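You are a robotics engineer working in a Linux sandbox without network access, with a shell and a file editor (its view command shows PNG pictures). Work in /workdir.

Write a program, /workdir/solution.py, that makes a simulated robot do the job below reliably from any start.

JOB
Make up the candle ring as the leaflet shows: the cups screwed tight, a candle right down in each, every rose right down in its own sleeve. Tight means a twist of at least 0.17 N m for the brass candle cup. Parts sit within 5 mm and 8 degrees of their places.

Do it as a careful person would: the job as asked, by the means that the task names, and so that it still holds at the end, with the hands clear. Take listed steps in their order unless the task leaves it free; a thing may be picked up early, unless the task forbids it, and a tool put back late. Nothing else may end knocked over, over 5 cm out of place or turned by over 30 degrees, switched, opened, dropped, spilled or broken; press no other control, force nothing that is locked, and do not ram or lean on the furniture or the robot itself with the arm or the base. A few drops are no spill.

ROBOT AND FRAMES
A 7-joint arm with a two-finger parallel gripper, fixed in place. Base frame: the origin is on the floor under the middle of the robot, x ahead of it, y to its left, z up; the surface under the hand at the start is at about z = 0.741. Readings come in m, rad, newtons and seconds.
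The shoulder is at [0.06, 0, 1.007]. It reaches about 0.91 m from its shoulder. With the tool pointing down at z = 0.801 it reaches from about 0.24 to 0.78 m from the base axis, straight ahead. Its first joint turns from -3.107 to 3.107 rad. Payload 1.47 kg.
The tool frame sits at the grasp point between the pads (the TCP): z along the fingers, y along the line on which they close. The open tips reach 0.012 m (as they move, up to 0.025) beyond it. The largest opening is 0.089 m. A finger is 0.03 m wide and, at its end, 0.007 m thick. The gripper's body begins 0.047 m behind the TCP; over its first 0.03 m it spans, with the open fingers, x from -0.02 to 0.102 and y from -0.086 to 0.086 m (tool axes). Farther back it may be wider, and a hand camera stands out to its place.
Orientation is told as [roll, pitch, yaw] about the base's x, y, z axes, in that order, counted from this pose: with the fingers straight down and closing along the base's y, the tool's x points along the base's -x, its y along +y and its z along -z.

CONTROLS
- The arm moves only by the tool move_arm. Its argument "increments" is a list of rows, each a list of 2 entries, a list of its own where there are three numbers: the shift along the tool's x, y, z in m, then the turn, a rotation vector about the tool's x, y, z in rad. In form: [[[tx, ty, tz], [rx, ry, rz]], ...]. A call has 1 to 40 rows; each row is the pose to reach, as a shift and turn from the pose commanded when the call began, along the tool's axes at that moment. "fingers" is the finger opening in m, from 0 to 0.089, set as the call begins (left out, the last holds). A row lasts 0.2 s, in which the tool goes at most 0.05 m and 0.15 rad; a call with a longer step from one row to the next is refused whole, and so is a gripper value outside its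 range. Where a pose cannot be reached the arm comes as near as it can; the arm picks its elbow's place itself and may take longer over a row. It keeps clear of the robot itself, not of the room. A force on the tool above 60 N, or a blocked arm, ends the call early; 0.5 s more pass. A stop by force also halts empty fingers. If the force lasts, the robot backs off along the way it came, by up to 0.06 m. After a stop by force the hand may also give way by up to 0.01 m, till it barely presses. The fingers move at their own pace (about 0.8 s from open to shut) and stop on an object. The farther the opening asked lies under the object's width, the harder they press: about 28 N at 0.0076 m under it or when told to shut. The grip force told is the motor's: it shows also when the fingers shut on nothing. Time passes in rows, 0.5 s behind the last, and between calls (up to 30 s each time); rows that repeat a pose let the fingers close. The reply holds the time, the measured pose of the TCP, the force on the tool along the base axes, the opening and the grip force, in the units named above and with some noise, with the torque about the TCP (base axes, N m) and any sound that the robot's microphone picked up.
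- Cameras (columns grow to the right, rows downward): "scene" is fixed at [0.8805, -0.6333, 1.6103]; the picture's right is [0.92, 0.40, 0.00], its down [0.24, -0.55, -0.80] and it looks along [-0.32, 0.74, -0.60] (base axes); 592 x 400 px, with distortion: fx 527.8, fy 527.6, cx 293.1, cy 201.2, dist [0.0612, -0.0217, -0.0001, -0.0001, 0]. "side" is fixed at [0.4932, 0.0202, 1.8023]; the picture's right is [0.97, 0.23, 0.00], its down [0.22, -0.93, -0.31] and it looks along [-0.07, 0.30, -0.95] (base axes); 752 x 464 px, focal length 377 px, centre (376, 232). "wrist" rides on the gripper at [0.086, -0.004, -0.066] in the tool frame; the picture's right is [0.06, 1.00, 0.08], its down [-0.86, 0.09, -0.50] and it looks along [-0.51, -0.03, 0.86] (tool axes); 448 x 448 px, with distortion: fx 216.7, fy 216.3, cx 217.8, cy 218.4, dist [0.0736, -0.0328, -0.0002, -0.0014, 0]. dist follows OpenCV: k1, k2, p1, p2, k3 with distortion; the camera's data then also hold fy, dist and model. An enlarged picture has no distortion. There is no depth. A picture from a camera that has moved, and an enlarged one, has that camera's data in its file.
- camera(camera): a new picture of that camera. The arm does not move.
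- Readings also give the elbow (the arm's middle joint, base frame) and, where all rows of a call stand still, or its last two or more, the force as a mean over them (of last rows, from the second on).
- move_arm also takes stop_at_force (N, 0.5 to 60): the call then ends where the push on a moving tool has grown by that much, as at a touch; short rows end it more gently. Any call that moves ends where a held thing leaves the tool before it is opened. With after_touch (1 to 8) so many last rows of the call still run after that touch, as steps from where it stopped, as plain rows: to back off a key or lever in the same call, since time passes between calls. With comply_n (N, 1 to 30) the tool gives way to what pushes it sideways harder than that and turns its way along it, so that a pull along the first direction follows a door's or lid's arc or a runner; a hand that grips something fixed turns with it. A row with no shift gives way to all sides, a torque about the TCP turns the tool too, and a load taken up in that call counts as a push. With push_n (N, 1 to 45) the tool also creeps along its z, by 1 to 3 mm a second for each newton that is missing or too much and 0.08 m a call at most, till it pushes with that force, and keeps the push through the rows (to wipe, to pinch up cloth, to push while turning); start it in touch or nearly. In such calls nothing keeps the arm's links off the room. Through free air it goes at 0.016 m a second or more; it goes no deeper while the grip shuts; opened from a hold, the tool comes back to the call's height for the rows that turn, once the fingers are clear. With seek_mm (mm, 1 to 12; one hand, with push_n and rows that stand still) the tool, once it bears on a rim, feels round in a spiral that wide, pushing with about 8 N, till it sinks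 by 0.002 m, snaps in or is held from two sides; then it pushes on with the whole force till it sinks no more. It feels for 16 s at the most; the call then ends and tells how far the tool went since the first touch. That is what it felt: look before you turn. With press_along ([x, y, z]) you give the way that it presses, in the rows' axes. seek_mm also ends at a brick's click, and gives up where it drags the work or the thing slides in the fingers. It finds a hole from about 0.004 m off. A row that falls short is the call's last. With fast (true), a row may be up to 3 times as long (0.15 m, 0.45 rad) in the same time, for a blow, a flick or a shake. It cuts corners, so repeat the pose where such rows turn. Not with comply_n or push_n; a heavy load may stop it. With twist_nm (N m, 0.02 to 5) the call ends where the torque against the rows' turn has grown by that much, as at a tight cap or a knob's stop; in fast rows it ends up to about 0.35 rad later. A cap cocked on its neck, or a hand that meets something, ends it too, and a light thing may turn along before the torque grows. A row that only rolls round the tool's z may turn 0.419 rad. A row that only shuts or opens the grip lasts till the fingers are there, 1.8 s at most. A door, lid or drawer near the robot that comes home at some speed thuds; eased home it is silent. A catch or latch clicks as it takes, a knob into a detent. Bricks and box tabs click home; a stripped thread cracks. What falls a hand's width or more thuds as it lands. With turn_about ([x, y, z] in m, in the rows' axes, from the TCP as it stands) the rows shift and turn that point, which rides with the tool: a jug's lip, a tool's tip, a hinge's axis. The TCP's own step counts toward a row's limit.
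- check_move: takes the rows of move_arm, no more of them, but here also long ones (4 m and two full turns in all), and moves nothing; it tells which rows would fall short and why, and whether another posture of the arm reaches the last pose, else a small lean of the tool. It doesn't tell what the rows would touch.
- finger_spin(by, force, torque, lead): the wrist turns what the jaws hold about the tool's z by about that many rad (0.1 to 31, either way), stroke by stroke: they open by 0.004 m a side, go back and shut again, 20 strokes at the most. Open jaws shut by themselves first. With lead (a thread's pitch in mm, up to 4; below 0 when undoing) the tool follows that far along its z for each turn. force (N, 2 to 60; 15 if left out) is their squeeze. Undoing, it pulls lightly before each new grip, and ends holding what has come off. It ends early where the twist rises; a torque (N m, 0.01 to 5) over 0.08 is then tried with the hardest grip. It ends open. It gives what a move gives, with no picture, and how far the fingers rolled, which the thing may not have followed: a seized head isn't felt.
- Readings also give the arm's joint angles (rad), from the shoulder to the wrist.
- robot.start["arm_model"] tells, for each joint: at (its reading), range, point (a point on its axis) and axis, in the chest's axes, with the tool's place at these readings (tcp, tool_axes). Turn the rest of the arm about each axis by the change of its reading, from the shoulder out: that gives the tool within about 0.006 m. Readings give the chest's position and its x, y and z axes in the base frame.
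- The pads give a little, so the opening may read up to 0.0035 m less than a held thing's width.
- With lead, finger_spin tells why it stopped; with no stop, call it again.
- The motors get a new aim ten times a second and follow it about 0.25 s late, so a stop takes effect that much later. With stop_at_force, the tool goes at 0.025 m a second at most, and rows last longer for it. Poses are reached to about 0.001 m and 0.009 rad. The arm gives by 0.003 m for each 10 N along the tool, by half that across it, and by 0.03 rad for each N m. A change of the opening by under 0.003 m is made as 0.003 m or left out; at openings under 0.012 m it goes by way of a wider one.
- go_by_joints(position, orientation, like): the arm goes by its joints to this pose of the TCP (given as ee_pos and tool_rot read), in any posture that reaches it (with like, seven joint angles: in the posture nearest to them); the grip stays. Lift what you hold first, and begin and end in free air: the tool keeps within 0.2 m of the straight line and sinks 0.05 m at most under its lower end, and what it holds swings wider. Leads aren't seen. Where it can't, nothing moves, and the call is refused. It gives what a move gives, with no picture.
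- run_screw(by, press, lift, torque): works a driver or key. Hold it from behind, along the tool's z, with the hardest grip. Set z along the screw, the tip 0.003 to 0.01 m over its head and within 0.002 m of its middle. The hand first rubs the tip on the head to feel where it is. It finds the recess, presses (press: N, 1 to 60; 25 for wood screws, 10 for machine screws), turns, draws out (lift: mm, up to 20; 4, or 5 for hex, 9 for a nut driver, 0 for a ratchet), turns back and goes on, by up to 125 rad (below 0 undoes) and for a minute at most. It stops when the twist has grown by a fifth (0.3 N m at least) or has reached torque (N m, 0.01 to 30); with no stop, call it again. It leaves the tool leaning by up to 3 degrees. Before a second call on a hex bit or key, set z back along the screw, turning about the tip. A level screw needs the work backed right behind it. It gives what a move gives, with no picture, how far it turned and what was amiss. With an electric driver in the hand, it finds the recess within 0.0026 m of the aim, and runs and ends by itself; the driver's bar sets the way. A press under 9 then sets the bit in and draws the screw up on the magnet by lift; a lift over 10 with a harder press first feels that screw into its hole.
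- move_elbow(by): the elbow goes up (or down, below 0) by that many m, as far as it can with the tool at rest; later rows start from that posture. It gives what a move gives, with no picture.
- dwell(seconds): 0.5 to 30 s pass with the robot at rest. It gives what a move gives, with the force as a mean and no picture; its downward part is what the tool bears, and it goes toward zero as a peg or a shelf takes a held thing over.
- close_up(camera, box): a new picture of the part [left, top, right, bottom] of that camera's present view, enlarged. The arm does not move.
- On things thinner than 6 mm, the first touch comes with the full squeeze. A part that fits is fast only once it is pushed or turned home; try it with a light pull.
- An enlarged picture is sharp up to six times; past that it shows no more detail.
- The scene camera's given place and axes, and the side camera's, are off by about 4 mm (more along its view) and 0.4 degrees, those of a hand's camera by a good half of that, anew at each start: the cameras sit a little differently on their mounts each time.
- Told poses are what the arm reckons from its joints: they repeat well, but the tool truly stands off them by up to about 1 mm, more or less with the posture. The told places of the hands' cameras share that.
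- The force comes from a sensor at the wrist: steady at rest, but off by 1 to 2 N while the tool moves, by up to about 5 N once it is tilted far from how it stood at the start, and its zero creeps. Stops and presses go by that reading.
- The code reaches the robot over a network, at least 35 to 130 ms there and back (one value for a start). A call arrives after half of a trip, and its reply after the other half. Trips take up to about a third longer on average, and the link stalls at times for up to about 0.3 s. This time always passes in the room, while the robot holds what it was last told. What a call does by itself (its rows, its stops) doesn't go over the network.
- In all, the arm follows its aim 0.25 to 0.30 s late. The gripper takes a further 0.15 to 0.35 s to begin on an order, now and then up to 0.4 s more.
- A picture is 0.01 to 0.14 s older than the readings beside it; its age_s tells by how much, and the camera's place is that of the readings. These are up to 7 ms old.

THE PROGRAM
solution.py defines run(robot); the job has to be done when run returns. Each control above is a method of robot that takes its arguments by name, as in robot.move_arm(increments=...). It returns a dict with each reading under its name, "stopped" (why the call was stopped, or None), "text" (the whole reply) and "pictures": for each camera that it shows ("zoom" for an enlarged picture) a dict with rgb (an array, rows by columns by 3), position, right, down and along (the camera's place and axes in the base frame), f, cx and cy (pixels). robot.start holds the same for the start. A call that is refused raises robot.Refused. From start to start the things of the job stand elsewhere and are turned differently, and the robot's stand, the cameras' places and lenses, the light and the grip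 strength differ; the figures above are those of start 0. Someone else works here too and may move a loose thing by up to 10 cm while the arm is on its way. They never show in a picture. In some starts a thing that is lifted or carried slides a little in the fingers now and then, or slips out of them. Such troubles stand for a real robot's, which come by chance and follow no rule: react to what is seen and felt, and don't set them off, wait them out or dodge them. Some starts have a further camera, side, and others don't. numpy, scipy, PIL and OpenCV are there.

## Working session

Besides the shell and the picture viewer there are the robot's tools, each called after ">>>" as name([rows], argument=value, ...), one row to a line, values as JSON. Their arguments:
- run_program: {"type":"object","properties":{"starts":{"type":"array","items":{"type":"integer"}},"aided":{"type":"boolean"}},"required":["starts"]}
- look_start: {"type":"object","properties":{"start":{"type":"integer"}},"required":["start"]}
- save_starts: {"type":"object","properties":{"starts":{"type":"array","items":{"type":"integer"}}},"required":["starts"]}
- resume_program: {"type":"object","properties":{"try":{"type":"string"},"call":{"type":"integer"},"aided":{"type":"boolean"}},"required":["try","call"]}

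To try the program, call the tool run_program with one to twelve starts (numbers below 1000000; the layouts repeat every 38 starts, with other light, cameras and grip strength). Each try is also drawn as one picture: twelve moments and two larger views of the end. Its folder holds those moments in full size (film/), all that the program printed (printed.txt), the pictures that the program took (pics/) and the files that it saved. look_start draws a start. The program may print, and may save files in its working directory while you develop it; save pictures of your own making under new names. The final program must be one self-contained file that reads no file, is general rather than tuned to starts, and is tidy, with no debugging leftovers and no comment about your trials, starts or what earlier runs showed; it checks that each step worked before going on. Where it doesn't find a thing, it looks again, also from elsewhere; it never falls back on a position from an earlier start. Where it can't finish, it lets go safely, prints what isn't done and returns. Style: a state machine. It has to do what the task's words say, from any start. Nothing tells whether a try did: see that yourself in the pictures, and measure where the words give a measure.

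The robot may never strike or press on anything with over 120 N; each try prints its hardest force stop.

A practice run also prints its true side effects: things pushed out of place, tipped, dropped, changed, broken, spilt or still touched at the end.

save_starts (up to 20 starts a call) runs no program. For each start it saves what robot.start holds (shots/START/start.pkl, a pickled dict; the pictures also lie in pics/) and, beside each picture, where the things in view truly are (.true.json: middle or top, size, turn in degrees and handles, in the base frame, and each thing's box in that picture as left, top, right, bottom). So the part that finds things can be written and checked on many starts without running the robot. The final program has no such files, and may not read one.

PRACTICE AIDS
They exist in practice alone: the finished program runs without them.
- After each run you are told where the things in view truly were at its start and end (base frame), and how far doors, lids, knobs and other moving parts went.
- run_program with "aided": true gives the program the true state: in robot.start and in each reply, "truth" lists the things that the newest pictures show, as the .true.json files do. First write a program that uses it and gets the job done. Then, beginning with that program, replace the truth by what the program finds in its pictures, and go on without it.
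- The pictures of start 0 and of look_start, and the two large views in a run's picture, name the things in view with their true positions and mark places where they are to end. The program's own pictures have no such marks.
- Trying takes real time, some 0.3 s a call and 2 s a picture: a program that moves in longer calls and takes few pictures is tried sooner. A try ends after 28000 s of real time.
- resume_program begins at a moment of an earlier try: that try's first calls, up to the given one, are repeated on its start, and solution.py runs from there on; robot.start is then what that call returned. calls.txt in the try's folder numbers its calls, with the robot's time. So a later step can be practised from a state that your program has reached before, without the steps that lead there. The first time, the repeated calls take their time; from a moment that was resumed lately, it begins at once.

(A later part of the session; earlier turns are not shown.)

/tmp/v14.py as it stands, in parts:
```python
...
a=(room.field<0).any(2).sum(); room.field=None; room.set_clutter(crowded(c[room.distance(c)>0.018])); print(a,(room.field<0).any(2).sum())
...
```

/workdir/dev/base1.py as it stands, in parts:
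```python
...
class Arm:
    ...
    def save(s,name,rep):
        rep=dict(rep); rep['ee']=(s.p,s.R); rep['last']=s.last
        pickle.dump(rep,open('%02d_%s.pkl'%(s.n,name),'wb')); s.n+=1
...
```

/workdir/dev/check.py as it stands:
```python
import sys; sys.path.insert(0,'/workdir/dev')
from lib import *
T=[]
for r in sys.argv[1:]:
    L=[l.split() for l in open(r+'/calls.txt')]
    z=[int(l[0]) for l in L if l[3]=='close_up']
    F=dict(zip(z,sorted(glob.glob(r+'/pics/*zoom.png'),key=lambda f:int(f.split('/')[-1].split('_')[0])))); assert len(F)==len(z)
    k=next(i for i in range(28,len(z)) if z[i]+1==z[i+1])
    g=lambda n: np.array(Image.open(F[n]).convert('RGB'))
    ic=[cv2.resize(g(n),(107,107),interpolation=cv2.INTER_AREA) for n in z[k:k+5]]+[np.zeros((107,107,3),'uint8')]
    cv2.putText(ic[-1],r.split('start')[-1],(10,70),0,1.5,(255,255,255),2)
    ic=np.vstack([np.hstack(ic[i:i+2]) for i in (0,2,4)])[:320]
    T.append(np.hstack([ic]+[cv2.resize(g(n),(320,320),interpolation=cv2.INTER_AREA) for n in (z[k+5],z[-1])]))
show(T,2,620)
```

>>> run_program(starts=[75,65,72,57,58,59,60,61,63,64,66,67])

```text
start 75: the program ran to its end; ended at 1116 s after 707 calls; force stops 0; side effects: none; picture: runs/040_start75/film.png
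truly, at the start (base frame, m): vine candle ring middle [0.424, 0.344, 0.908], turned -24.0 degrees; cream taper candle middle [0.601, 0.205, 0.943], turned 62.0 degrees; cream taper candle middle [0.678, 0.169, 0.943], turned -103.0 degrees; cream taper candle middle [0.756, 0.134, 0.943], turned 78.0 degrees; pink rose pick middle [0.288, 0.489, 0.904], turned 106.0 degrees; yellow rose pick middle [0.326, 0.172, 0.904], turned 47.0 degrees; purple rose pick middle [0.128, 0.679, 0.883], turned 48.0 degrees; purple rose pick middle [0.321, 0.558, 0.904], turned 114.0 degrees; yellow rose pick middle [0.153, 0.365, 0.904], turned 27.0 degrees; pink rose pick middle [-0.016, 0.667, 0.904], turned -31.0 degrees; brass candle cup middle [0.507, 0.097, 0.888], turned 27.0 degrees; brass candle cup middle [0.627, 0.066, 0.888], turned -21.0 degrees; brass candle cup middle [0.738, -0.015, 0.888], turned 170.0 degrees; candle block middle [0.678, 0.169, 0.884], turned -25.0 degrees
truly, at the end (base frame, m): vine candle ring middle [0.424, 0.344, 0.908], turned -24.0 degrees; cream taper candle middle [0.495, 0.25, 1.009], turned 77.0 degrees; cream taper candle middle [0.474, 0.455, 1.009], turned -73.0 degrees; cream taper candle middle [0.306, 0.333, 1.009], turned -102.0 degrees; pink rose pick middle [0.393, 0.46, 0.956], turned 91.0 degrees; yellow rose pick middle [0.327, 0.412, 0.956], turned 62.0 degrees; purple rose pick middle [0.343, 0.261, 0.956], turned -116.0 degrees; purple rose pick middle [0.416, 0.227, 0.956], turned 144.0 degrees; yellow rose pick middle [0.54, 0.315, 0.956], turned 102.0 degrees; pink rose pick middle [0.532, 0.397, 0.956], turned -60.0 degrees; brass candle cup middle [0.307, 0.333, 0.948], turned 4.0 degrees; brass candle cup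 middle [0.473, 0.454, 0.948], turned -43.0 degrees; brass candle cup middle [0.495, 0.249, 0.948], turned 131.0 degrees; candle block middle [0.678, 0.169, 0.884], turned -25.0 degrees
A cup is tight at 0.51 N m.
A cup is tight at 0.39 N m.
A cup is tight at 0.36 N m.
The candle ring is made up.

start 65: the program ran to its end; ended at 1522 s after 1008 calls; force stops 0; side effects: none; picture: runs/040_start65/film.png
truly, at the start (base frame, m): vine candle ring middle [0.412, -0.057, 0.794], turned -166.0 degrees; cream taper candle middle [0.485, -0.268, 0.829], turned -87.0 degrees; cream taper candle middle [0.496, -0.345, 0.829], turned 45.0 degrees; cream taper candle middle [0.508, -0.422, 0.829], turned -45.0 degrees; pink rose pick middle [0.306, 0.394, 0.774], turned -46.0 degrees; purple rose pick middle [0.281, 0.249, 0.774], turned -17.0 degrees; yellow rose pick middle [0.47, 0.404, 0.774], turned 91.0 degrees; yellow rose pick middle [0.563, 0.209, 0.774], turned 4.0 degrees; purple rose pick middle [0.241, 0.153, 0.774], turned -47.0 degrees; pink rose pick middle [0.495, 0.24, 0.774], turned 153.0 degrees; brass candle cup middle [0.384, -0.258, 0.774], turned -79.0 degrees; brass candle cup middle [0.265, -0.277, 0.774], turned -78.0 degrees; brass candle cup middle [0.391, -0.406, 0.774], turned -127.0 degrees; candle ring leaflet middle [0.702, 0.012, 0.885], turned -90.0 degrees; rose pick block middle [0.391, 0.221, 0.769], turned -94.0 degrees; candle block middle [0.496, -0.345, 0.77], turned -82.0 degrees
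truly, at the end (base frame, m): vine candle ring middle [0.409, -0.057, 0.794], turned -166.0 degrees; cream taper candle middle [0.305, -0.029, 0.896], turned -58.0 degrees; cream taper candle middle [0.435, -0.163, 0.896], turned 51.0 degrees; cream taper candle middle [0.488, 0.017, 0.896], turned 0.0 degrees; pink rose pick middle [0.36, -0.156, 0.843], turned -31.0 degrees; purple rose pick middle [0.31, -0.102, 0.843], turned 30.0 degrees; yellow rose pick middle [0.421, 0.05, 0.843], turned -22.0 degrees; yellow rose pick middle [0.347, 0.031, 0.843], turned -150.0 degrees; purple rose pick middle [0.518, -0.05, 0.843], turned -11.0 degrees; pink rose pick middle [0.496, -0.123, 0.843], turned 145.0 degrees; brass candle cup middle [0.435, -0.164, 0.835], turned 158.0 degrees; brass candle cup middle [0.305, -0.028, 0.835], turned -173.0 degrees; brass candle cup middle [0.487, 0.017, 0.835], turned 147.0 degrees; candle ring leaflet middle [0.702, 0.012, 0.885], turned -90.0 degrees; candle block middle [0.496, -0.345, 0.77], turned -82.0 degrees; little birdhouse middle [0.766, -0.411, 0.825], turned 98.0 degrees
A cup is tight at 0.55 N m.
A cup is tight at 0.51 N m.
pick: the fingers did not shut on the cup
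A cup is tight at 0.52 N m.
The candle ring is made up.

start 72: the program ran to its end; ended at 1113 s after 710 calls; force stops 0; side effects: none; picture: runs/040_start72/film.png
truly, at the start (base frame, m): vine candle ring middle [0.513, 0.078, 0.802], turned -79.0 degrees; cream taper candle middle [0.581, -0.161, 0.835], turned -136.0 degrees; cream taper candle middle [0.579, -0.237, 0.835], turned 53.0 degrees; cream taper candle middle [0.577, -0.313, 0.835], turned 165.0 degrees; pink rose pick middle [0.574, 0.347, 0.799], turned -19.0 degrees; purple rose pick middle [0.317, 0.323, 0.799], turned 37.0 degrees; yellow rose pick middle [0.326, 0.04, 0.799], turned 93.0 degrees; yellow rose pick middle [0.332, 0.187, 0.799], turned 98.0 degrees; purple rose pick middle [0.645, 0.3, 0.799], turned -89.0 degrees; pink rose pick middle [0.307, 0.509, 0.799], turned -176.0 degrees; brass candle cup middle [0.365, -0.176, 0.784], turned -180.0 degrees; brass candle cup middle [0.391, -0.237, 0.784], turned -93.0 degrees; brass candle cup middle [0.469, -0.341, 0.784], turned 141.0 degrees; candle block middle [0.579, -0.237, 0.781], turned -91.0 degrees; chalk paint bottle middle [0.716, -0.203, 0.812], turned -152.0 degrees
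truly, at the end (base frame, m): vine candle ring middle [0.513, 0.079, 0.802], turned -79.0 degrees; cream taper candle middle [0.48, -0.022, 0.897], turned -121.0 degrees; cream taper candle middle [0.62, 0.099, 0.897], turned 84.0 degrees; cream taper candle middle [0.445, 0.159, 0.897], turned -135.0 degrees; pink rose pick middle [0.608, 0.027, 0.848], turned -18.0 degrees; purple rose pick middle [0.513, 0.185, 0.848], turned 80.0 degrees; yellow rose pick middle [0.41, 0.096, 0.848], turned 18.0 degrees; yellow rose pick middle [0.424, 0.025, 0.848], turned 83.0 degrees; purple rose pick middle [0.553, -0.02, 0.848], turned -160.0 degrees; pink rose pick middle [0.583, 0.161, 0.848], turned -41.0 degrees; brass candle cup middle [0.619, 0.099, 0.84], turned -153.0 degrees; brass candle cup middle [0.48, -0.022, 0.84], turned -81.0 degrees; brass candle cup middle [0.445, 0.159, 0.84], turned -177.0 degrees; candle block middle [0.579, -0.237, 0.781], turned -91.0 degrees; chalk paint bottle middle [0.716, -0.203, 0.812], turned -152.0 degrees
A cup is tight at 0.31 N m.
A cup is tight at 0.31 N m.
A cup is tight at 0.29 N m.
The candle ring is made up.

start 57: the program ran to its end; ended at 1136 s after 746 calls; force stops 0; side effects: none; picture: runs/040_start57/film.png
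truly, at the start (base frame, m): vine candle ring middle [0.451, 0.215, 0.684], turned -58.0 degrees; cream taper candle middle [0.688, 0.079, 0.713], turned -21.0 degrees; cream taper candle middle [0.749, 0.032, 0.713], turned 172.0 degrees; cream taper candle middle [0.81, -0.015, 0.713], turned 35.0 degrees; pink rose pick middle [0.156, 0.582, 0.681], turned -149.0 degrees; yellow rose pick middle [0.256, 0.6, 0.681], turned -74.0 degrees; purple rose pick middle [0.271, 0.342, 0.681], turned 145.0 degrees; purple rose pick middle [0.543, 0.512, 0.681], turned 158.0 degrees; yellow rose pick middle [0.557, 0.39, 0.681], turned 11.0 degrees; pink rose pick middle [0.191, 0.413, 0.681], turned -79.0 degrees; brass candle cup middle [0.485, 0.008, 0.668], turned 49.0 degrees; brass candle cup middle [0.694, -0.045, 0.668], turned 132.0 degrees; brass candle cup middle [0.612, -0.095, 0.668], turned -91.0 degrees; rose pick block middle [0.306, 0.483, 0.664], turned -50.0 degrees; bath salts jar middle [0.337, 0.712, 0.701], turned 148.0 degrees
truly, at the end (base frame, m): vine candle ring middle [0.451, 0.214, 0.684], turned -58.0 degrees; cream taper candle middle [0.457, 0.107, 0.769], turned -6.0 degrees; cream taper candle middle [0.545, 0.272, 0.769], turned -158.0 degrees; cream taper candle middle [0.356, 0.265, 0.769], turned -138.0 degrees; pink rose pick middle [0.485, 0.318, 0.725], turned 166.0 degrees; yellow rose pick middle [0.411, 0.315, 0.725], turned -179.0 degrees; purple rose pick middle [0.386, 0.129, 0.725], turned 134.0 degrees; purple rose pick middle [0.348, 0.191, 0.725], turned -128.0 degrees; yellow rose pick middle [0.525, 0.135, 0.725], turned 86.0 degrees; pink rose pick middle [0.56, 0.199, 0.725], turned -164.0 degrees; brass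 candle cup middle [0.544, 0.273, 0.718], turned -169.0 degrees; brass candle cup middle [0.457, 0.107, 0.718], turned -105.0 degrees; brass candle cup middle [0.356, 0.265, 0.718], turned 82.0 degrees; candle block middle [0.749, 0.032, 0.665], turned -38.0 degrees; candle ring leaflet middle [0.782, 0.333, 0.769], turned -65.0 degrees
A cup is tight at 0.30 N m.
A cup is tight at 0.32 N m.
pick: the cup is no longer where it was
A cup is tight at 0.29 N m.
The candle ring is made up.

start 58: the program ran to its end; ended at 1151 s after 737 calls; force stops 0; side effects: none; picture: runs/040_start58/film.png
truly, at the start (base frame, m): vine candle ring middle [0.539, 0.092, 0.831], turned 8.0 degrees; cream taper candle middle [0.559, -0.125, 0.863], turned 93.0 degrees; cream taper candle middle [0.609, -0.188, 0.863], turned 4.0 degrees; cream taper candle middle [0.659, -0.251, 0.863], turned 57.0 degrees; pink rose pick middle [0.554, 0.44, 0.827], turned 142.0 degrees; purple rose pick middle [0.294, 0.503, 0.827], turned -29.0 degrees; yellow rose pick middle [0.311, 0.286, 0.827], turned -95.0 degrees; yellow rose pick middle [0.326, 0.024, 0.827], turned -77.0 degrees; purple rose pick middle [0.274, 0.186, 0.827], turned 54.0 degrees; pink rose pick middle [0.25, 0.376, 0.827], turned -140.0 degrees; brass candle cup middle [0.396, -0.114, 0.813], turned -14.0 degrees; brass candle cup middle [0.483, -0.244, 0.813], turned 17.0 degrees; brass candle cup middle [0.397, -0.37, 0.813], turned -30.0 degrees; rose pick block middle [0.399, 0.352, 0.808], turned -67.0 degrees
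truly, at the end (base frame, m): vine candle ring middle [0.539, 0.092, 0.831], turned 8.0 degrees; cream taper candle middle [0.45, 0.025, 0.923], turned 108.0 degrees; cream taper candle middle [0.644, 0.052, 0.923], turned 33.0 degrees; cream taper candle middle [0.524, 0.206, 0.923], turned 103.0 degrees; pink rose pick middle [0.453, 0.169, 0.875], turned 35.0 degrees; purple rose pick middle [0.646, 0.128, 0.875], turned -104.0 degrees; yellow rose pick middle [0.515, -0.017, 0.875], turned -65.0 degrees; yellow rose pick middle [0.592, -0.007, 0.875], turned -152.0 degrees; purple rose pick middle [0.426, 0.097, 0.875], turned -5.0 degrees; pink rose pick middle [0.598, 0.189, 0.875], turned 116.0 degrees; brass candle cup middle [0.643, 0.051, 0.868], turned -168.0 degrees; brass candle cup middle [0.523, 0.205, 0.868], turned -107.0 degrees; brass candle cup middle [0.45, 0.024, 0.868], turned -172.0 degrees; rose pick block middle [0.399, 0.352, 0.808], turned -67.0 degrees
A cup is tight at 0.30 N m.
A cup is tight at 0.29 N m.
A cup is tight at 0.29 N m.
pick: the pink rose is no longer where it was
The candle ring is made up.

start 59: the program ran to its end; ended at 1231 s after 782 calls; force stops 0; side effects: none; picture: runs/040_start59/film.png
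truly, at the start (base frame, m): vine candle ring middle [0.43, -0.082, 0.788], turned 72.0 degrees; cream taper candle middle [0.504, -0.346, 0.824], turned -77.0 degrees; cream taper candle middle [0.487, -0.421, 0.824], turned 175.0 degrees; cream taper candle middle [0.47, -0.495, 0.824], turned -62.0 degrees; pink rose pick middle [0.266, 0.237, 0.768], turned 62.0 degrees; yellow rose pick middle [0.434, 0.176, 0.79], turned -131.0 degrees; purple rose pick middle [0.261, 0.148, 0.768], turned 178.0 degrees; purple rose pick middle [0.417, 0.429, 0.768], turned 38.0 degrees; yellow rose pick middle [0.535, 0.132, 0.768], turned -25.0 degrees; pink rose pick middle [0.252, 0.353, 0.768], turned -59.0 degrees; brass candle cup middle [0.26, -0.282, 0.768], turned -148.0 degrees; brass candle cup middle [0.358, -0.338, 0.768], turned -61.0 degrees; brass candle cup middle [0.304, -0.508, 0.768], turned -88.0 degrees; candle block middle [0.487, -0.421, 0.764], turned -103.0 degrees
truly, at the end (base frame, m): vine candle ring middle [0.431, -0.083, 0.788], turned 71.0 degrees; cream taper candle middle [0.511, -0.013, 0.891], turned -47.0 degrees; cream taper candle middle [0.328, -0.049, 0.891], turned -155.0 degrees; cream taper candle middle [0.45, -0.189, 0.891], turned -32.0 degrees; pink rose pick middle [0.328, -0.121, 0.837], turned -45.0 degrees; yellow rose pick middle [0.446, 0.023, 0.837], turned -177.0 degrees; purple rose pick middle [0.537, -0.081, 0.837], turned 0.0 degrees; purple rose pick middle [0.511, -0.15, 0.837], turned 151.0 degrees; yellow rose pick middle [0.376, -0.175, 0.837], turned -127.0 degrees; pink rose pick middle [0.374, 0.01, 0.837], turned 0.0 degrees; brass candle cup middle [0.51, -0.013, 0.829], turned 91.0 degrees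; brass candle cup middle [0.328, -0.048, 0.829], turned 177.0 degrees; brass candle cup middle [0.449, -0.188, 0.829], turned 152.0 degrees; rose pick block middle [0.392, 0.258, 0.763], turned -93.0 degrees; candle ring leaflet middle [0.726, -0.017, 0.893], turned -96.0 degrees
A cup is tight at 0.47 N m.
A cup is tight at 0.55 N m.
A cup is tight at 0.38 N m.
The candle ring is made up.

start 60: the program ran to its end; ended at 1161 s after 756 calls; force stops 0; side effects: none; picture: runs/040_start60/film.png
truly, at the start (base frame, m): vine candle ring middle [0.518, 0.164, 0.818], turned 15.0 degrees; cream taper candle middle [0.641, -0.106, 0.853], turned -142.0 degrees; cream taper candle middle [0.679, -0.177, 0.853], turned -120.0 degrees; cream taper candle middle [0.716, -0.248, 0.853], turned -37.0 degrees; pink rose pick middle [0.332, 0.413, 0.814], turned -97.0 degrees; purple rose pick middle [0.29, 0.48, 0.814], turned 100.0 degrees; yellow rose pick middle [0.326, 0.147, 0.814], turned -79.0 degrees; yellow rose pick middle [0.279, 0.596, 0.814], turned 20.0 degrees; purple rose pick middle [0.556, 0.449, 0.814], turned 84.0 degrees; pink rose pick middle [0.461, 0.718, 0.793], turned -78.0 degrees; brass candle cup middle [0.427, -0.093, 0.799], turned 130.0 degrees; brass candle cup middle [0.557, -0.058, 0.799], turned -59.0 degrees; brass candle cup middle [0.55, -0.185, 0.799], turned -83.0 degrees
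truly, at the end (base frame, m): vine candle ring middle [0.518, 0.164, 0.818], turned 15.0 degrees; cream taper candle middle [0.625, 0.136, 0.919], turned -112.0 degrees; cream taper candle middle [0.488, 0.274, 0.919], turned -75.0 degrees; cream taper candle middle [0.438, 0.086, 0.919], turned -128.0 degrees; pink rose pick middle [0.565, 0.266, 0.866], turned -157.0 degrees; purple rose pick middle [0.62, 0.212, 0.866], turned 25.0 degrees; yellow rose pick middle [0.508, 0.054, 0.866], turned -34.0 degrees; yellow rose pick middle [0.582, 0.073, 0.866], turned 5.0 degrees; purple rose pick middle [0.405, 0.155, 0.866], turned -156.0 degrees; pink rose pick middle [0.424, 0.231, 0.866], turned 12.0 degrees; brass candle cup middle [0.438, 0.086, 0.859], turned 76.0 degrees; brass candle cup middle [0.626, 0.136, 0.859], turned -127.0 degrees; brass candle cup middle [0.489, 0.274, 0.859], turned -106.0 degrees; rose pick block middle [0.45, 0.476, 0.794], turned -64.0 degrees; bath salts jar middle [0.754, 0.507, 0.83], turned -162.0 degrees; candle ring leaflet middle [0.865, 0.199, 0.916], turned -77.0 degrees
A cup is tight at 0.51 N m.
A cup is tight at 0.29 N m.
A cup is tight at 0.49 N m.
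The candle ring is made up.

start 61: the program ran to its end; ended at 1090 s after 704 calls; force stops 0; side effects: none; picture: runs/040_start61/film.png
truly, at the start (base frame, m): vine candle ring middle [0.389, 0.232, 0.819], turned -44.0 degrees; cream taper candle middle [0.604, 0.086, 0.853], turned -139.0 degrees; cream taper candle middle [0.639, 0.015, 0.853], turned 3.0 degrees; cream taper candle middle [0.674, -0.056, 0.853], turned -161.0 degrees; pink rose pick middle [0.166, 0.259, 0.815], turned 89.0 degrees; yellow rose pick middle [0.027, 0.383, 0.815], turned 13.0 degrees; purple rose pick middle [0.079, 0.294, 0.815], turned -160.0 degrees; purple rose pick middle [0.401, 0.493, 0.815], turned -166.0 degrees; yellow rose pick middle [-0.014, 0.461, 0.815], turned -61.0 degrees; pink rose pick middle [0.333, 0.548, 0.815], turned 114.0 degrees; brass candle cup middle [0.441, -0.053, 0.8], turned -39.0 degrees; brass candle cup middle [0.488, -0.131, 0.8], turned 74.0 degrees; brass candle cup middle [0.551, -0.071, 0.8], turned -104.0 degrees; rose pick block middle [0.168, 0.419, 0.795], turned -45.0 degrees
truly, at the end (base frame, m): vine candle ring middle [0.388, 0.229, 0.819], turned -44.0 degrees; cream taper candle middle [0.419, 0.125, 0.917], turned -125.0 degrees; cream taper candle middle [0.466, 0.31, 0.917], turned 30.0 degrees; cream taper candle middle [0.282, 0.259, 0.917], turned -101.0 degrees; pink rose pick middle [0.499, 0.243, 0.866], turned -60.0 degrees; yellow rose pick middle [0.48, 0.167, 0.866], turned -92.0 degrees; purple rose pick middle [0.343, 0.131, 0.866], turned -101.0 degrees; purple rose pick middle [0.288, 0.183, 0.866], turned 69.0 degrees; yellow rose pick middle [0.324, 0.321,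 0.866], turned 110.0 degrees; pink rose pick middle [0.396, 0.341, 0.866], turned 83.0 degrees; brass candle cup middle [0.419, 0.124, 0.858], turned 146.0 degrees; brass candle cup middle [0.466, 0.31, 0.858], turned -76.0 degrees; brass candle cup middle [0.282, 0.258, 0.858], turned 111.0 degrees; rose pick block middle [0.168, 0.419, 0.795], turned -45.0 degrees
A cup is tight at 0.32 N m.
A cup is tight at 0.34 N m.
A cup is tight at 0.55 N m.
The candle ring is made up.

start 63: the program ran to its end; ended at 1081 s after 704 calls; force stops 0; side effects: none; picture: runs/040_start63/film.png
truly, at the start (base frame, m): vine candle ring middle [0.455, -0.195, 0.75], turned -101.0 degrees; cream taper candle middle [0.486, -0.428, 0.783], turned -66.0 degrees; cream taper candle middle [0.469, -0.502, 0.783], turned -27.0 degrees; cream taper candle middle [0.451, -0.576, 0.783], turned -61.0 degrees; pink rose pick middle [0.56, 0.202, 0.747], turned 26.0 degrees; yellow rose pick middle [0.258, 0.101, 0.747], turned -140.0 degrees; purple rose pick middle [0.367, 0.209, 0.747], turned 72.0 degrees; purple rose pick middle [0.576, -0.028, 0.747], turned -105.0 degrees; yellow rose pick middle [0.646, 0.035, 0.747], turned -137.0 degrees; pink rose pick middle [0.301, 0.211, 0.747], turned -95.0 degrees; brass candle cup middle [0.256, -0.401, 0.732], turned -116.0 degrees; brass candle cup middle [0.412, -0.43, 0.732], turned -119.0 degrees; brass candle cup middle [0.345, -0.51, 0.732], turned -40.0 degrees; candle block middle [0.469, -0.502, 0.728], turned -103.0 degrees; terracotta pot middle [0.399, -0.75, 0.761], turned 107.0 degrees
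truly, at the end (base frame, m): vine candle ring middle [0.455, -0.195, 0.75], turned -101.0 degrees; cream taper candle middle [0.387, -0.276, 0.845], turned -69.0 degrees; cream taper candle middle [0.562, -0.216, 0.845], turned 4.0 degrees; cream taper candle middle [0.423, -0.095, 0.845], turned -22.0 degrees; pink rose pick middle [0.523, -0.28, 0.796], turned -33.0 degrees; yellow rose pick middle [0.494, -0.096, 0.796], turned -65.0 degrees; purple rose pick middle [0.365, -0.141, 0.796], turned 27.0 degrees; purple rose pick middle [0.353, -0.212, 0.796], turned 165.0 degrees; yellow rose pick middle [0.454, -0.303, 0.796], turned 133.0 degrees; pink rose pick middle [0.55, -0.144, 0.796], turned -140.0 degrees; brass candle cup middle [0.386, -0.276, 0.788], turned -129.0 degrees; brass candle cup middle [0.422, -0.095, 0.788], turned -125.0 degrees; brass candle cup middle [0.561, -0.216, 0.788], turned -53.0 degrees; candle ring leaflet middle [0.747, -0.253, 0.847], turned -93.0 degrees; candle block middle [0.469, -0.502, 0.728], turned -103.0 degrees; bath salts jar middle [0.774, -0.578, 0.766], turned 87.0 degrees
A cup is tight at 0.40 N m.
A cup is tight at 0.33 N m.
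A cup is tight at 0.30 N m.
The candle ring is made up.

start 64: the program ran to its end; ended at 1315 s after 850 calls; force stops 0; side effects: none; picture: runs/040_start64/film.png
truly, at the start (base frame, m): vine candle ring middle [0.462, -0.014, 0.713], turned -79.0 degrees; cream taper candle middle [0.487, -0.215, 0.745], turned -36.0 degrees; cream taper candle middle [0.491, -0.282, 0.745], turned -136.0 degrees; cream taper candle middle [0.494, -0.35, 0.745], turned -169.0 degrees; pink rose pick middle [0.509, 0.393, 0.695], turned -106.0 degrees; yellow rose pick middle [0.257, 0.105, 0.695], turned 71.0 degrees; purple rose pick middle [0.399, 0.411, 0.695], turned -85.0 degrees; purple rose pick middle [0.488, 0.276, 0.69], turned 14.0 degrees; yellow rose pick middle [0.251, 0.304, 0.695], turned -77.0 degrees; pink rose pick middle [0.279, 0.211, 0.695], turned -3.0 degrees; brass candle cup middle [0.289, -0.148, 0.696], turned -68.0 degrees; brass candle cup middle [0.341, -0.234, 0.696], turned 101.0 degrees; brass candle cup middle [0.308, -0.318, 0.696], turned -172.0 degrees; candle block middle [0.491, -0.282, 0.692], turned -87.0 degrees
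truly, at the end (base frame, m): vine candle ring middle [0.461, -0.015, 0.713], turned -80.0 degrees; cream taper candle middle [0.431, -0.104, 0.806], turned -21.0 degrees; cream taper candle middle [0.556, 0.002, 0.806], turned -107.0 degrees; cream taper candle middle [0.402, 0.058, 0.806], turned -124.0 degrees; pink rose pick middle [0.545, -0.062, 0.758], turned -30.0 degrees; yellow rose pick middle [0.463, 0.081, 0.758], turned 13.0 degrees; purple rose pick middle [0.381, -0.063, 0.758], turned 17.0 degrees; purple rose pick middle [0.37, 0.002, 0.758], turned -125.0 degrees; yellow rose pick middle [0.495, -0.104, 0.758], turned 120.0 degrees; pink rose pick middle [0.523, 0.057, 0.758], turned 45.0 degrees; brass candle cup middle [0.402, 0.058, 0.75], turned 150.0 degrees; brass candle cup middle [0.556, 0.002, 0.75], turned -56.0 degrees; brass candle cup middle [0.43, -0.104, 0.75], turned 45.0 degrees; candle ring leaflet middle [0.747, 0.071, 0.798], turned -71.0 degrees; candle block middle [0.491, -0.282, 0.692], turned -87.0 degrees; boxwood topiary middle [0.66, -0.359, 0.743], turned 101.0 degrees
pick: the fingers did not shut on the cup
A cup is tight at 0.49 N m.
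A cup is tight at 0.52 N m.
A cup is tight at 0.51 N m.
The candle ring is made up.

start 66: the program ran to its end; ended at 1115 s after 746 calls; force stops 0; side effects: none; picture: runs/040_start66/film.png
truly, at the start (base frame, m): vine candle ring middle [0.331, 0.299, 0.699], turned -47.0 degrees; cream taper candle middle [0.488, 0.146, 0.73], turned -159.0 degrees; cream taper candle middle [0.54, 0.097, 0.73], turned -172.0 degrees; cream taper candle middle [0.593, 0.049, 0.73], turned 117.0 degrees; pink rose pick middle [0.101, 0.635, 0.695], turned 117.0 degrees; yellow rose pick middle [0.336, 0.617, 0.695], turned 15.0 degrees; purple rose pick middle [0.28, 0.542, 0.695], turned -43.0 degrees; purple rose pick middle [0.11, 0.31, 0.695], turned 61.0 degrees; yellow rose pick middle [0.27, 0.135, 0.695], turned -165.0 degrees; pink rose pick middle [0.035, 0.446, 0.695], turned -148.0 degrees; brass candle cup middle [0.378, 0.044, 0.682], turned -36.0 degrees; brass candle cup middle [0.45, 0.031, 0.682], turned 141.0 degrees; brass candle cup middle [0.451, -0.063, 0.682], turned 160.0 degrees; boxwood topiary middle [0.662, -0.096, 0.727], turned -77.0 degrees; candle block middle [0.54, 0.097, 0.678], turned -43.0 degrees
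truly, at the end (base frame, m): vine candle ring middle [0.331, 0.299, 0.699], turned -47.0 degrees; cream taper candle middle [0.355, 0.203, 0.789], turned -144.0 degrees; cream taper candle middle [0.405, 0.369, 0.789], turned -141.0 degrees; cream taper candle middle [0.236, 0.33, 0.789], turned 178.0 degrees; pink rose pick middle [0.343, 0.399, 0.742], turned 147.0 degrees; yellow rose pick middle [0.412, 0.241, 0.742], turned 120.0 degrees; purple rose pick middle [0.24, 0.26, 0.742], turned 91.0 degrees; purple rose pick middle [0.288, 0.21, 0.742], turned 106.0 degrees; yellow rose pick middle [0.278, 0.385, 0.742], turned -136.0 degrees; pink rose pick middle [0.433, 0.306, 0.742], turned 137.0 degrees; brass candle cup middle [0.405, 0.369, 0.735], turned 90.0 degrees; brass candle cup middle [0.355, 0.203, 0.735], turned -95.0 degrees; brass candle cup middle [0.236, 0.33, 0.735], turned -45.0 degrees; candle block middle [0.54, 0.097, 0.678], turned -43.0 degrees
A cup is tight at 0.31 N m.
A cup is tight at 0.31 N m.
A cup is tight at 0.35 N m.
The candle ring is made up.

start 67: the program ran to its end; ended at 1024 s after 692 calls; force stops 0; side effects: none; picture: runs/040_start67/film.png
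truly, at the start (base frame, m): vine candle ring middle [0.487, 0.327, 0.752], turned -33.0 degrees; cream taper candle middle [0.707, 0.17, 0.787], turned 39.0 degrees; cream taper candle middle [0.751, 0.102, 0.787], turned 36.0 degrees; cream taper candle middle [0.796, 0.034, 0.787], turned -56.0 degrees; pink rose pick middle [0.135, 0.347, 0.749], turned 169.0 degrees; yellow rose pick middle [-0.013, 0.525, 0.749], turned 15.0 degrees; purple rose pick middle [0.294, 0.498, 0.745], turned 62.0 degrees; purple rose pick middle [0.081, 0.612, 0.749], turned -113.0 degrees; yellow rose pick middle [0.25, 0.274, 0.749], turned 113.0 degrees; pink rose pick middle [0.276, 0.585, 0.749], turned 54.0 degrees; brass candle cup middle [0.447, 0.122, 0.733], turned 142.0 degrees; brass candle cup middle [0.539, 0.045, 0.733], turned -64.0 degrees; brass candle cup middle [0.725, -0.037, 0.733], turned -132.0 degrees; candle block middle [0.751, 0.102, 0.729], turned -57.0 degrees
truly, at the end (base frame, m): vine candle ring middle [0.487, 0.327, 0.752], turned -33.0 degrees; cream taper candle middle [0.541, 0.228, 0.853], turned 54.0 degrees; cream taper candle middle [0.55, 0.425, 0.853], turned 66.0 degrees; cream taper candle middle [0.375, 0.334, 0.853], turned 109.0 degrees; pink rose pick middle [0.595, 0.363, 0.801], turned 35.0 degrees; yellow rose pick middle [0.593, 0.285, 0.8], turned -90.0 degrees; purple rose pick middle [0.396, 0.26, 0.801], turned 10.0 degrees; purple rose pick middle [0.463, 0.218, 0.801], turned -98.0 degrees; yellow rose pick middle [0.404, 0.406, 0.801], turned 68.0 degrees; pink rose pick middle [0.474, 0.441, 0.801], turned 39.0 degrees; brass candle cup middle [0.374, 0.334, 0.793], turned -3.0 degrees; brass candle cup middle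 [0.549, 0.424, 0.793], turned 151.0 degrees; brass candle cup middle [0.54, 0.228, 0.793], turned 82.0 degrees; rose pick block middle [0.192, 0.473, 0.728], turned -39.0 degrees
A cup is tight at 0.34 N m.
A cup is tight at 0.38 N m.
A cup is tight at 0.43 N m.
The candle ring is made up.
```

```bash
cd /workdir && python dev/check.py runs/040_start* 2>&1 | tail -5
```

```text
(no output)
```

View /workdir/v/m.png

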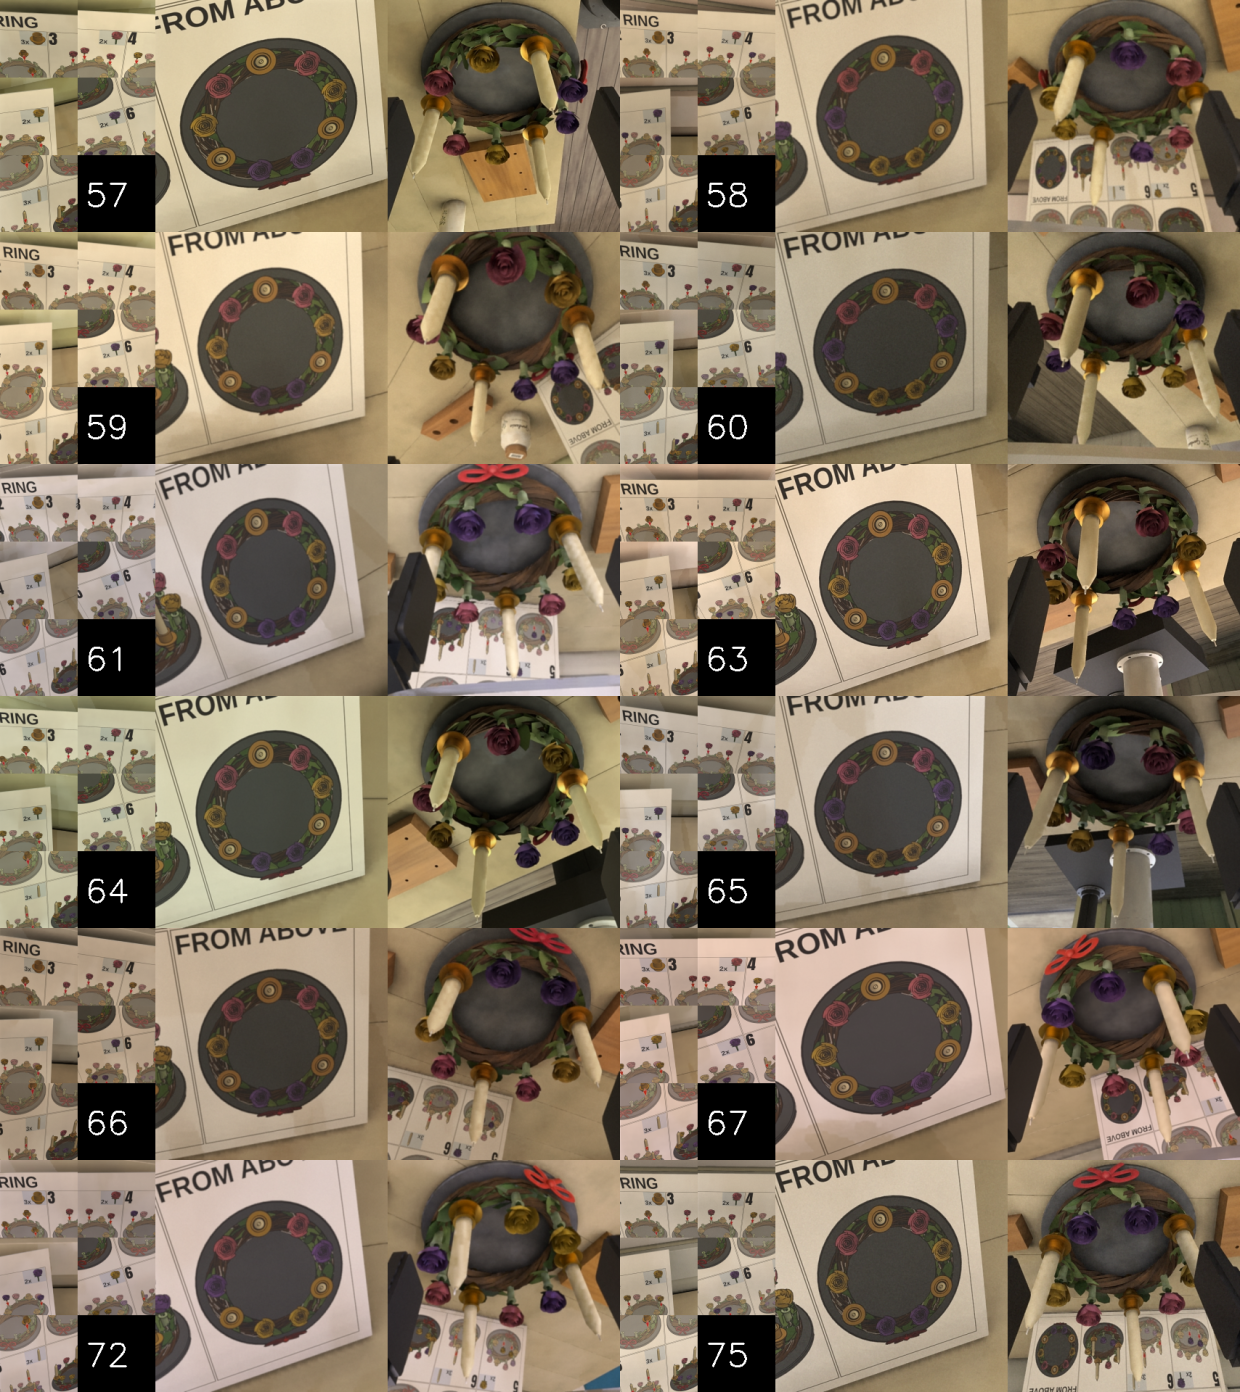

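```bash
cd /workdir && cat dev/strip.py; python dev/strip.py runs/040_start64 | head -c 1500; echo; python dev/strip.py runs/040_start65 | head -c 2000
```

```text
import sys; sys.path.insert(0,'/workdir/dev')
from lib import *
r=sys.argv[1]
L=[l.split() for l in open(r+'/calls.txt')]
z=[int(l[0]) for l in L if l[3]=='close_up']
F=dict(zip(z,sorted(glob.glob(r+'/pics/*zoom.png'),key=lambda f:int(f.split('/')[-1].split('_')[0]))))
if len(sys.argv)==2:
    s=''.join(l[3][0] for l in L)
    for i in range(0,len(s),100): print(i+1,' '.join(s[k:k+10] for k in range(i,i+100,10)))
else:
    T=[]
    for a in sys.argv[2:]:
        a,b=map(int,a.split('-'))
        for n in z:
            if a<=n<=b:
                im=cv2.resize(np.array(Image.open(F[n]).convert('RGB')),(300,300),interpolation=cv2.INTER_AREA); cv2.putText(im,str(n),(5,25),0,.8,(255,0,0),2); T.append(im)
                j=json.load(open(F[n][:-3]+'json')); print(n,np.round(j['position'],3),np.round(j['along'],2))
    show(T,5)
1 cggcgcgccg ccgcgcgcgc gcgcgcgcgc ggcgcgcgcg cgcgcgcgcg cgcgcgcgcg cgcgcgcgcg cgcggccgcg gccggcggcg cgcgcgcgcg
101 cgcgcgcgcg cggggcgcgc gcgcgcggcg cgcggcgcgc ggcgcgcgcg cgcgcgggcg cgcgcgcmgg gggcmmmmmm ggcgcgcgcg cgcgcgcgcg
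201 cgcgcgcgcg cgcgcgcgcg cgcgcgcgcm gcmmmmmmmg cmgcmcmcmm mmmmmmmmcg cmmmmmmmmm mmmmmmmmmm mmmmmmmmmm mmmmmmmmmm
301 mmmmmmmmmm mmmmmmmmmm mmmmmmmcgg cmmmggcmgc mcmcmmmmmm mcgcmmmmmm mmmmmmmmmm mmmmmmmmmm mmmmmmmmmm mmmmmmmmmm
401 mmmmmmmmmm mmmmcgggcm mmmggcmgcm cmcmmmmmmc gcmmmmmmmm mmmmmmmmmm mmmmmmmmmm mmmmmmmmmm mmmmmmmmmm mmmmmmmmmm
501 mmmmmmmcgg cmmmggggcm gcmcmcmmcm mmmcggcmmm ggggcmgcmc mcmmmmmmcm mmmcggcmmm mmmmggggcm gcmcmcmmmm mmcmmmmcgg
601 gcmmmmmmmg gggmmmmmgg gcgcgcgcgc gcgcgcgcgc gcgcgcgcgc gcgcgcgcgc gcggcgcgcm gggcmmmggg gcmgcmcmcm mmmmmmmmmc
701 mgggcmmmmm mmggggcmgc mcmcmmcmmm mcmgggcmmm mmmgggcmgc mcmcmmmcmm mmcmggggcm mmgcmgcmcm cmmmmmmcgg gcmmmmgggc
801 mgcmcmcmmm mmmcgggcmm mmmgggcmgc mcmcmmmmmm mcmmgcgcgc     

1 cgggcgcgcc gccgcgcgcg cgcgcgcgcg gcgcgcgcgc gcgcgcgcgc gcgcgcgcgc gcgcgcgcgc gcggccgcgg ccggcggcgc gcgcgcgcgc
101 gcgcgcgcgc ggggcgcgcg gggcgcgcgc gcgcggggcg cgcgcggcgc gcgcgcgcgc gcgcgcgcmg gggcmmmgcm gcmcmcmmmm mmmmcgcmmm
201 mmmmmmmmmm mmmmmmmmmm mmmmmmmmmm mmmmmmmmmm mmmmmmmmmm mmmmmmmmmm mmmmmmmmmm mcgcmmmgcm cmgcmcmcmm mmmmcgcmmm
301 mmmmmmmmmm mmmmmmmmmm mmmmmmmmmm mmmmmmmmmm mmmmmmmmmm mmmmmmmmmm mmmmmmmcgg gcmmmmmmgg ggcgcgcgcg cgcgcgcgcg
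401 cgcgcgcgcg cgcgcgcgcg cgcgcgcgcm gcmmmggggc mgcmcmcmmm mmmmmmcgcm mmmmmmmmmm mmmmmmmmmm mmmmmmmmmm mmmmmmmmmm
501 mmmmmmmmmm mmmmmmmmmm mmmmmcmggc mmmggggcmg cmcmcmmcmm mmcmgggcmm mmmmmggggm mmmmggggcg cgcgcgcgcg cgcgcgcgcg
601 cgcgcgcgcg cgcgcgcgcg cgcgcmgcmm mggggcmgcm cmcmmmmmmc mmmmcmgggc mmmggggcmg cmcmcmmcmm mmcggcmmmg gggmmmmmgg
701 ggcgcgcgcg cgcgcgcgcg cgcgcgcgcg cgcgcgcgcg cgcggcgcgc mgcmmmgggc mgcmcmcmmm mmmcmmmmcm ggggcmmmmg ggcmgcmcmc
801 mmmmmmmmmm cggggcmmmm mmgggggmmm mmggggcgcg cgcgcgcgcg cgcgcgcgcg cgcgcgcgcg cgcgcgcggc gcgcmgggcm mmggggcmgc
901 mcmcmmcmmm mcmggggcmm mmmgggcmgc mcmcmmmmmm mcggggcmmm gcmgcmcmcm mmmmmmcggg cmmmmmmmgg ggcmgcmcmc mmmmmmmcmm
1001 gcggcggc         
```

```bash
cd /workdir && python dev/strip.py runs/040_start64 174-174 225-232 && cp v/m.png /tmp/a.png && python dev/strip.py runs/040_start65 372-372 425-432 && python -c "
from PIL import Image; import numpy as np
Image.fromarray(np.vstack([np.array(Image.open(f)) for f in ('/tmp/a.png','v/m.png')])).save('v/m.png')"; sed -n 174,181p runs/040_start64/calls.txt; sed -n 372,379p runs/040_start65/calls.txt
```

```text
174 [ 0.414 -0.28   0.848] [-0.41  0.23 -0.88]
225 [ 0.241 -0.284  0.851] [ 0.4   0.25 -0.88]
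227 [ 0.276 -0.034  0.853] [ 0.54 -0.52 -0.67]
229 [ 0.42  -0.35   0.893] [-0.01  0.74 -0.67]
232 [ 0.303 -0.405  0.848] [-0.01  0.47 -0.88]
372 [ 0.416 -0.32   0.928] [-0.1  -0.54 -0.84]
425 [ 0.282 -0.224  0.931] [ 0.19 -0.52 -0.83]
427 [ 0.131 -0.375  0.931] [ 0.78 -0.17 -0.6 ]
429 [ 0.187 -0.581  0.931] [ 0.36  0.42 -0.84]
432 [ 0.292 -0.502  0.928] [ 0.23  0.5  -0.84]
174 251.4 s close_up
175 254.5 s move_arm
176 255.3 s move_arm
177 256.7 s move_arm
178 258.1 s move_arm
179 259.9 s move_arm
180 261.6 s move_arm
181 263.4 s go_by_joints
372 563.1 s close_up
373 567.0 s move_arm
374 567.8 s move_arm
375 568.6 s move_arm
376 570.2 s move_arm
377 571.8 s move_arm
378 573.4 s move_arm
379 574.9 s go_by_joints
```

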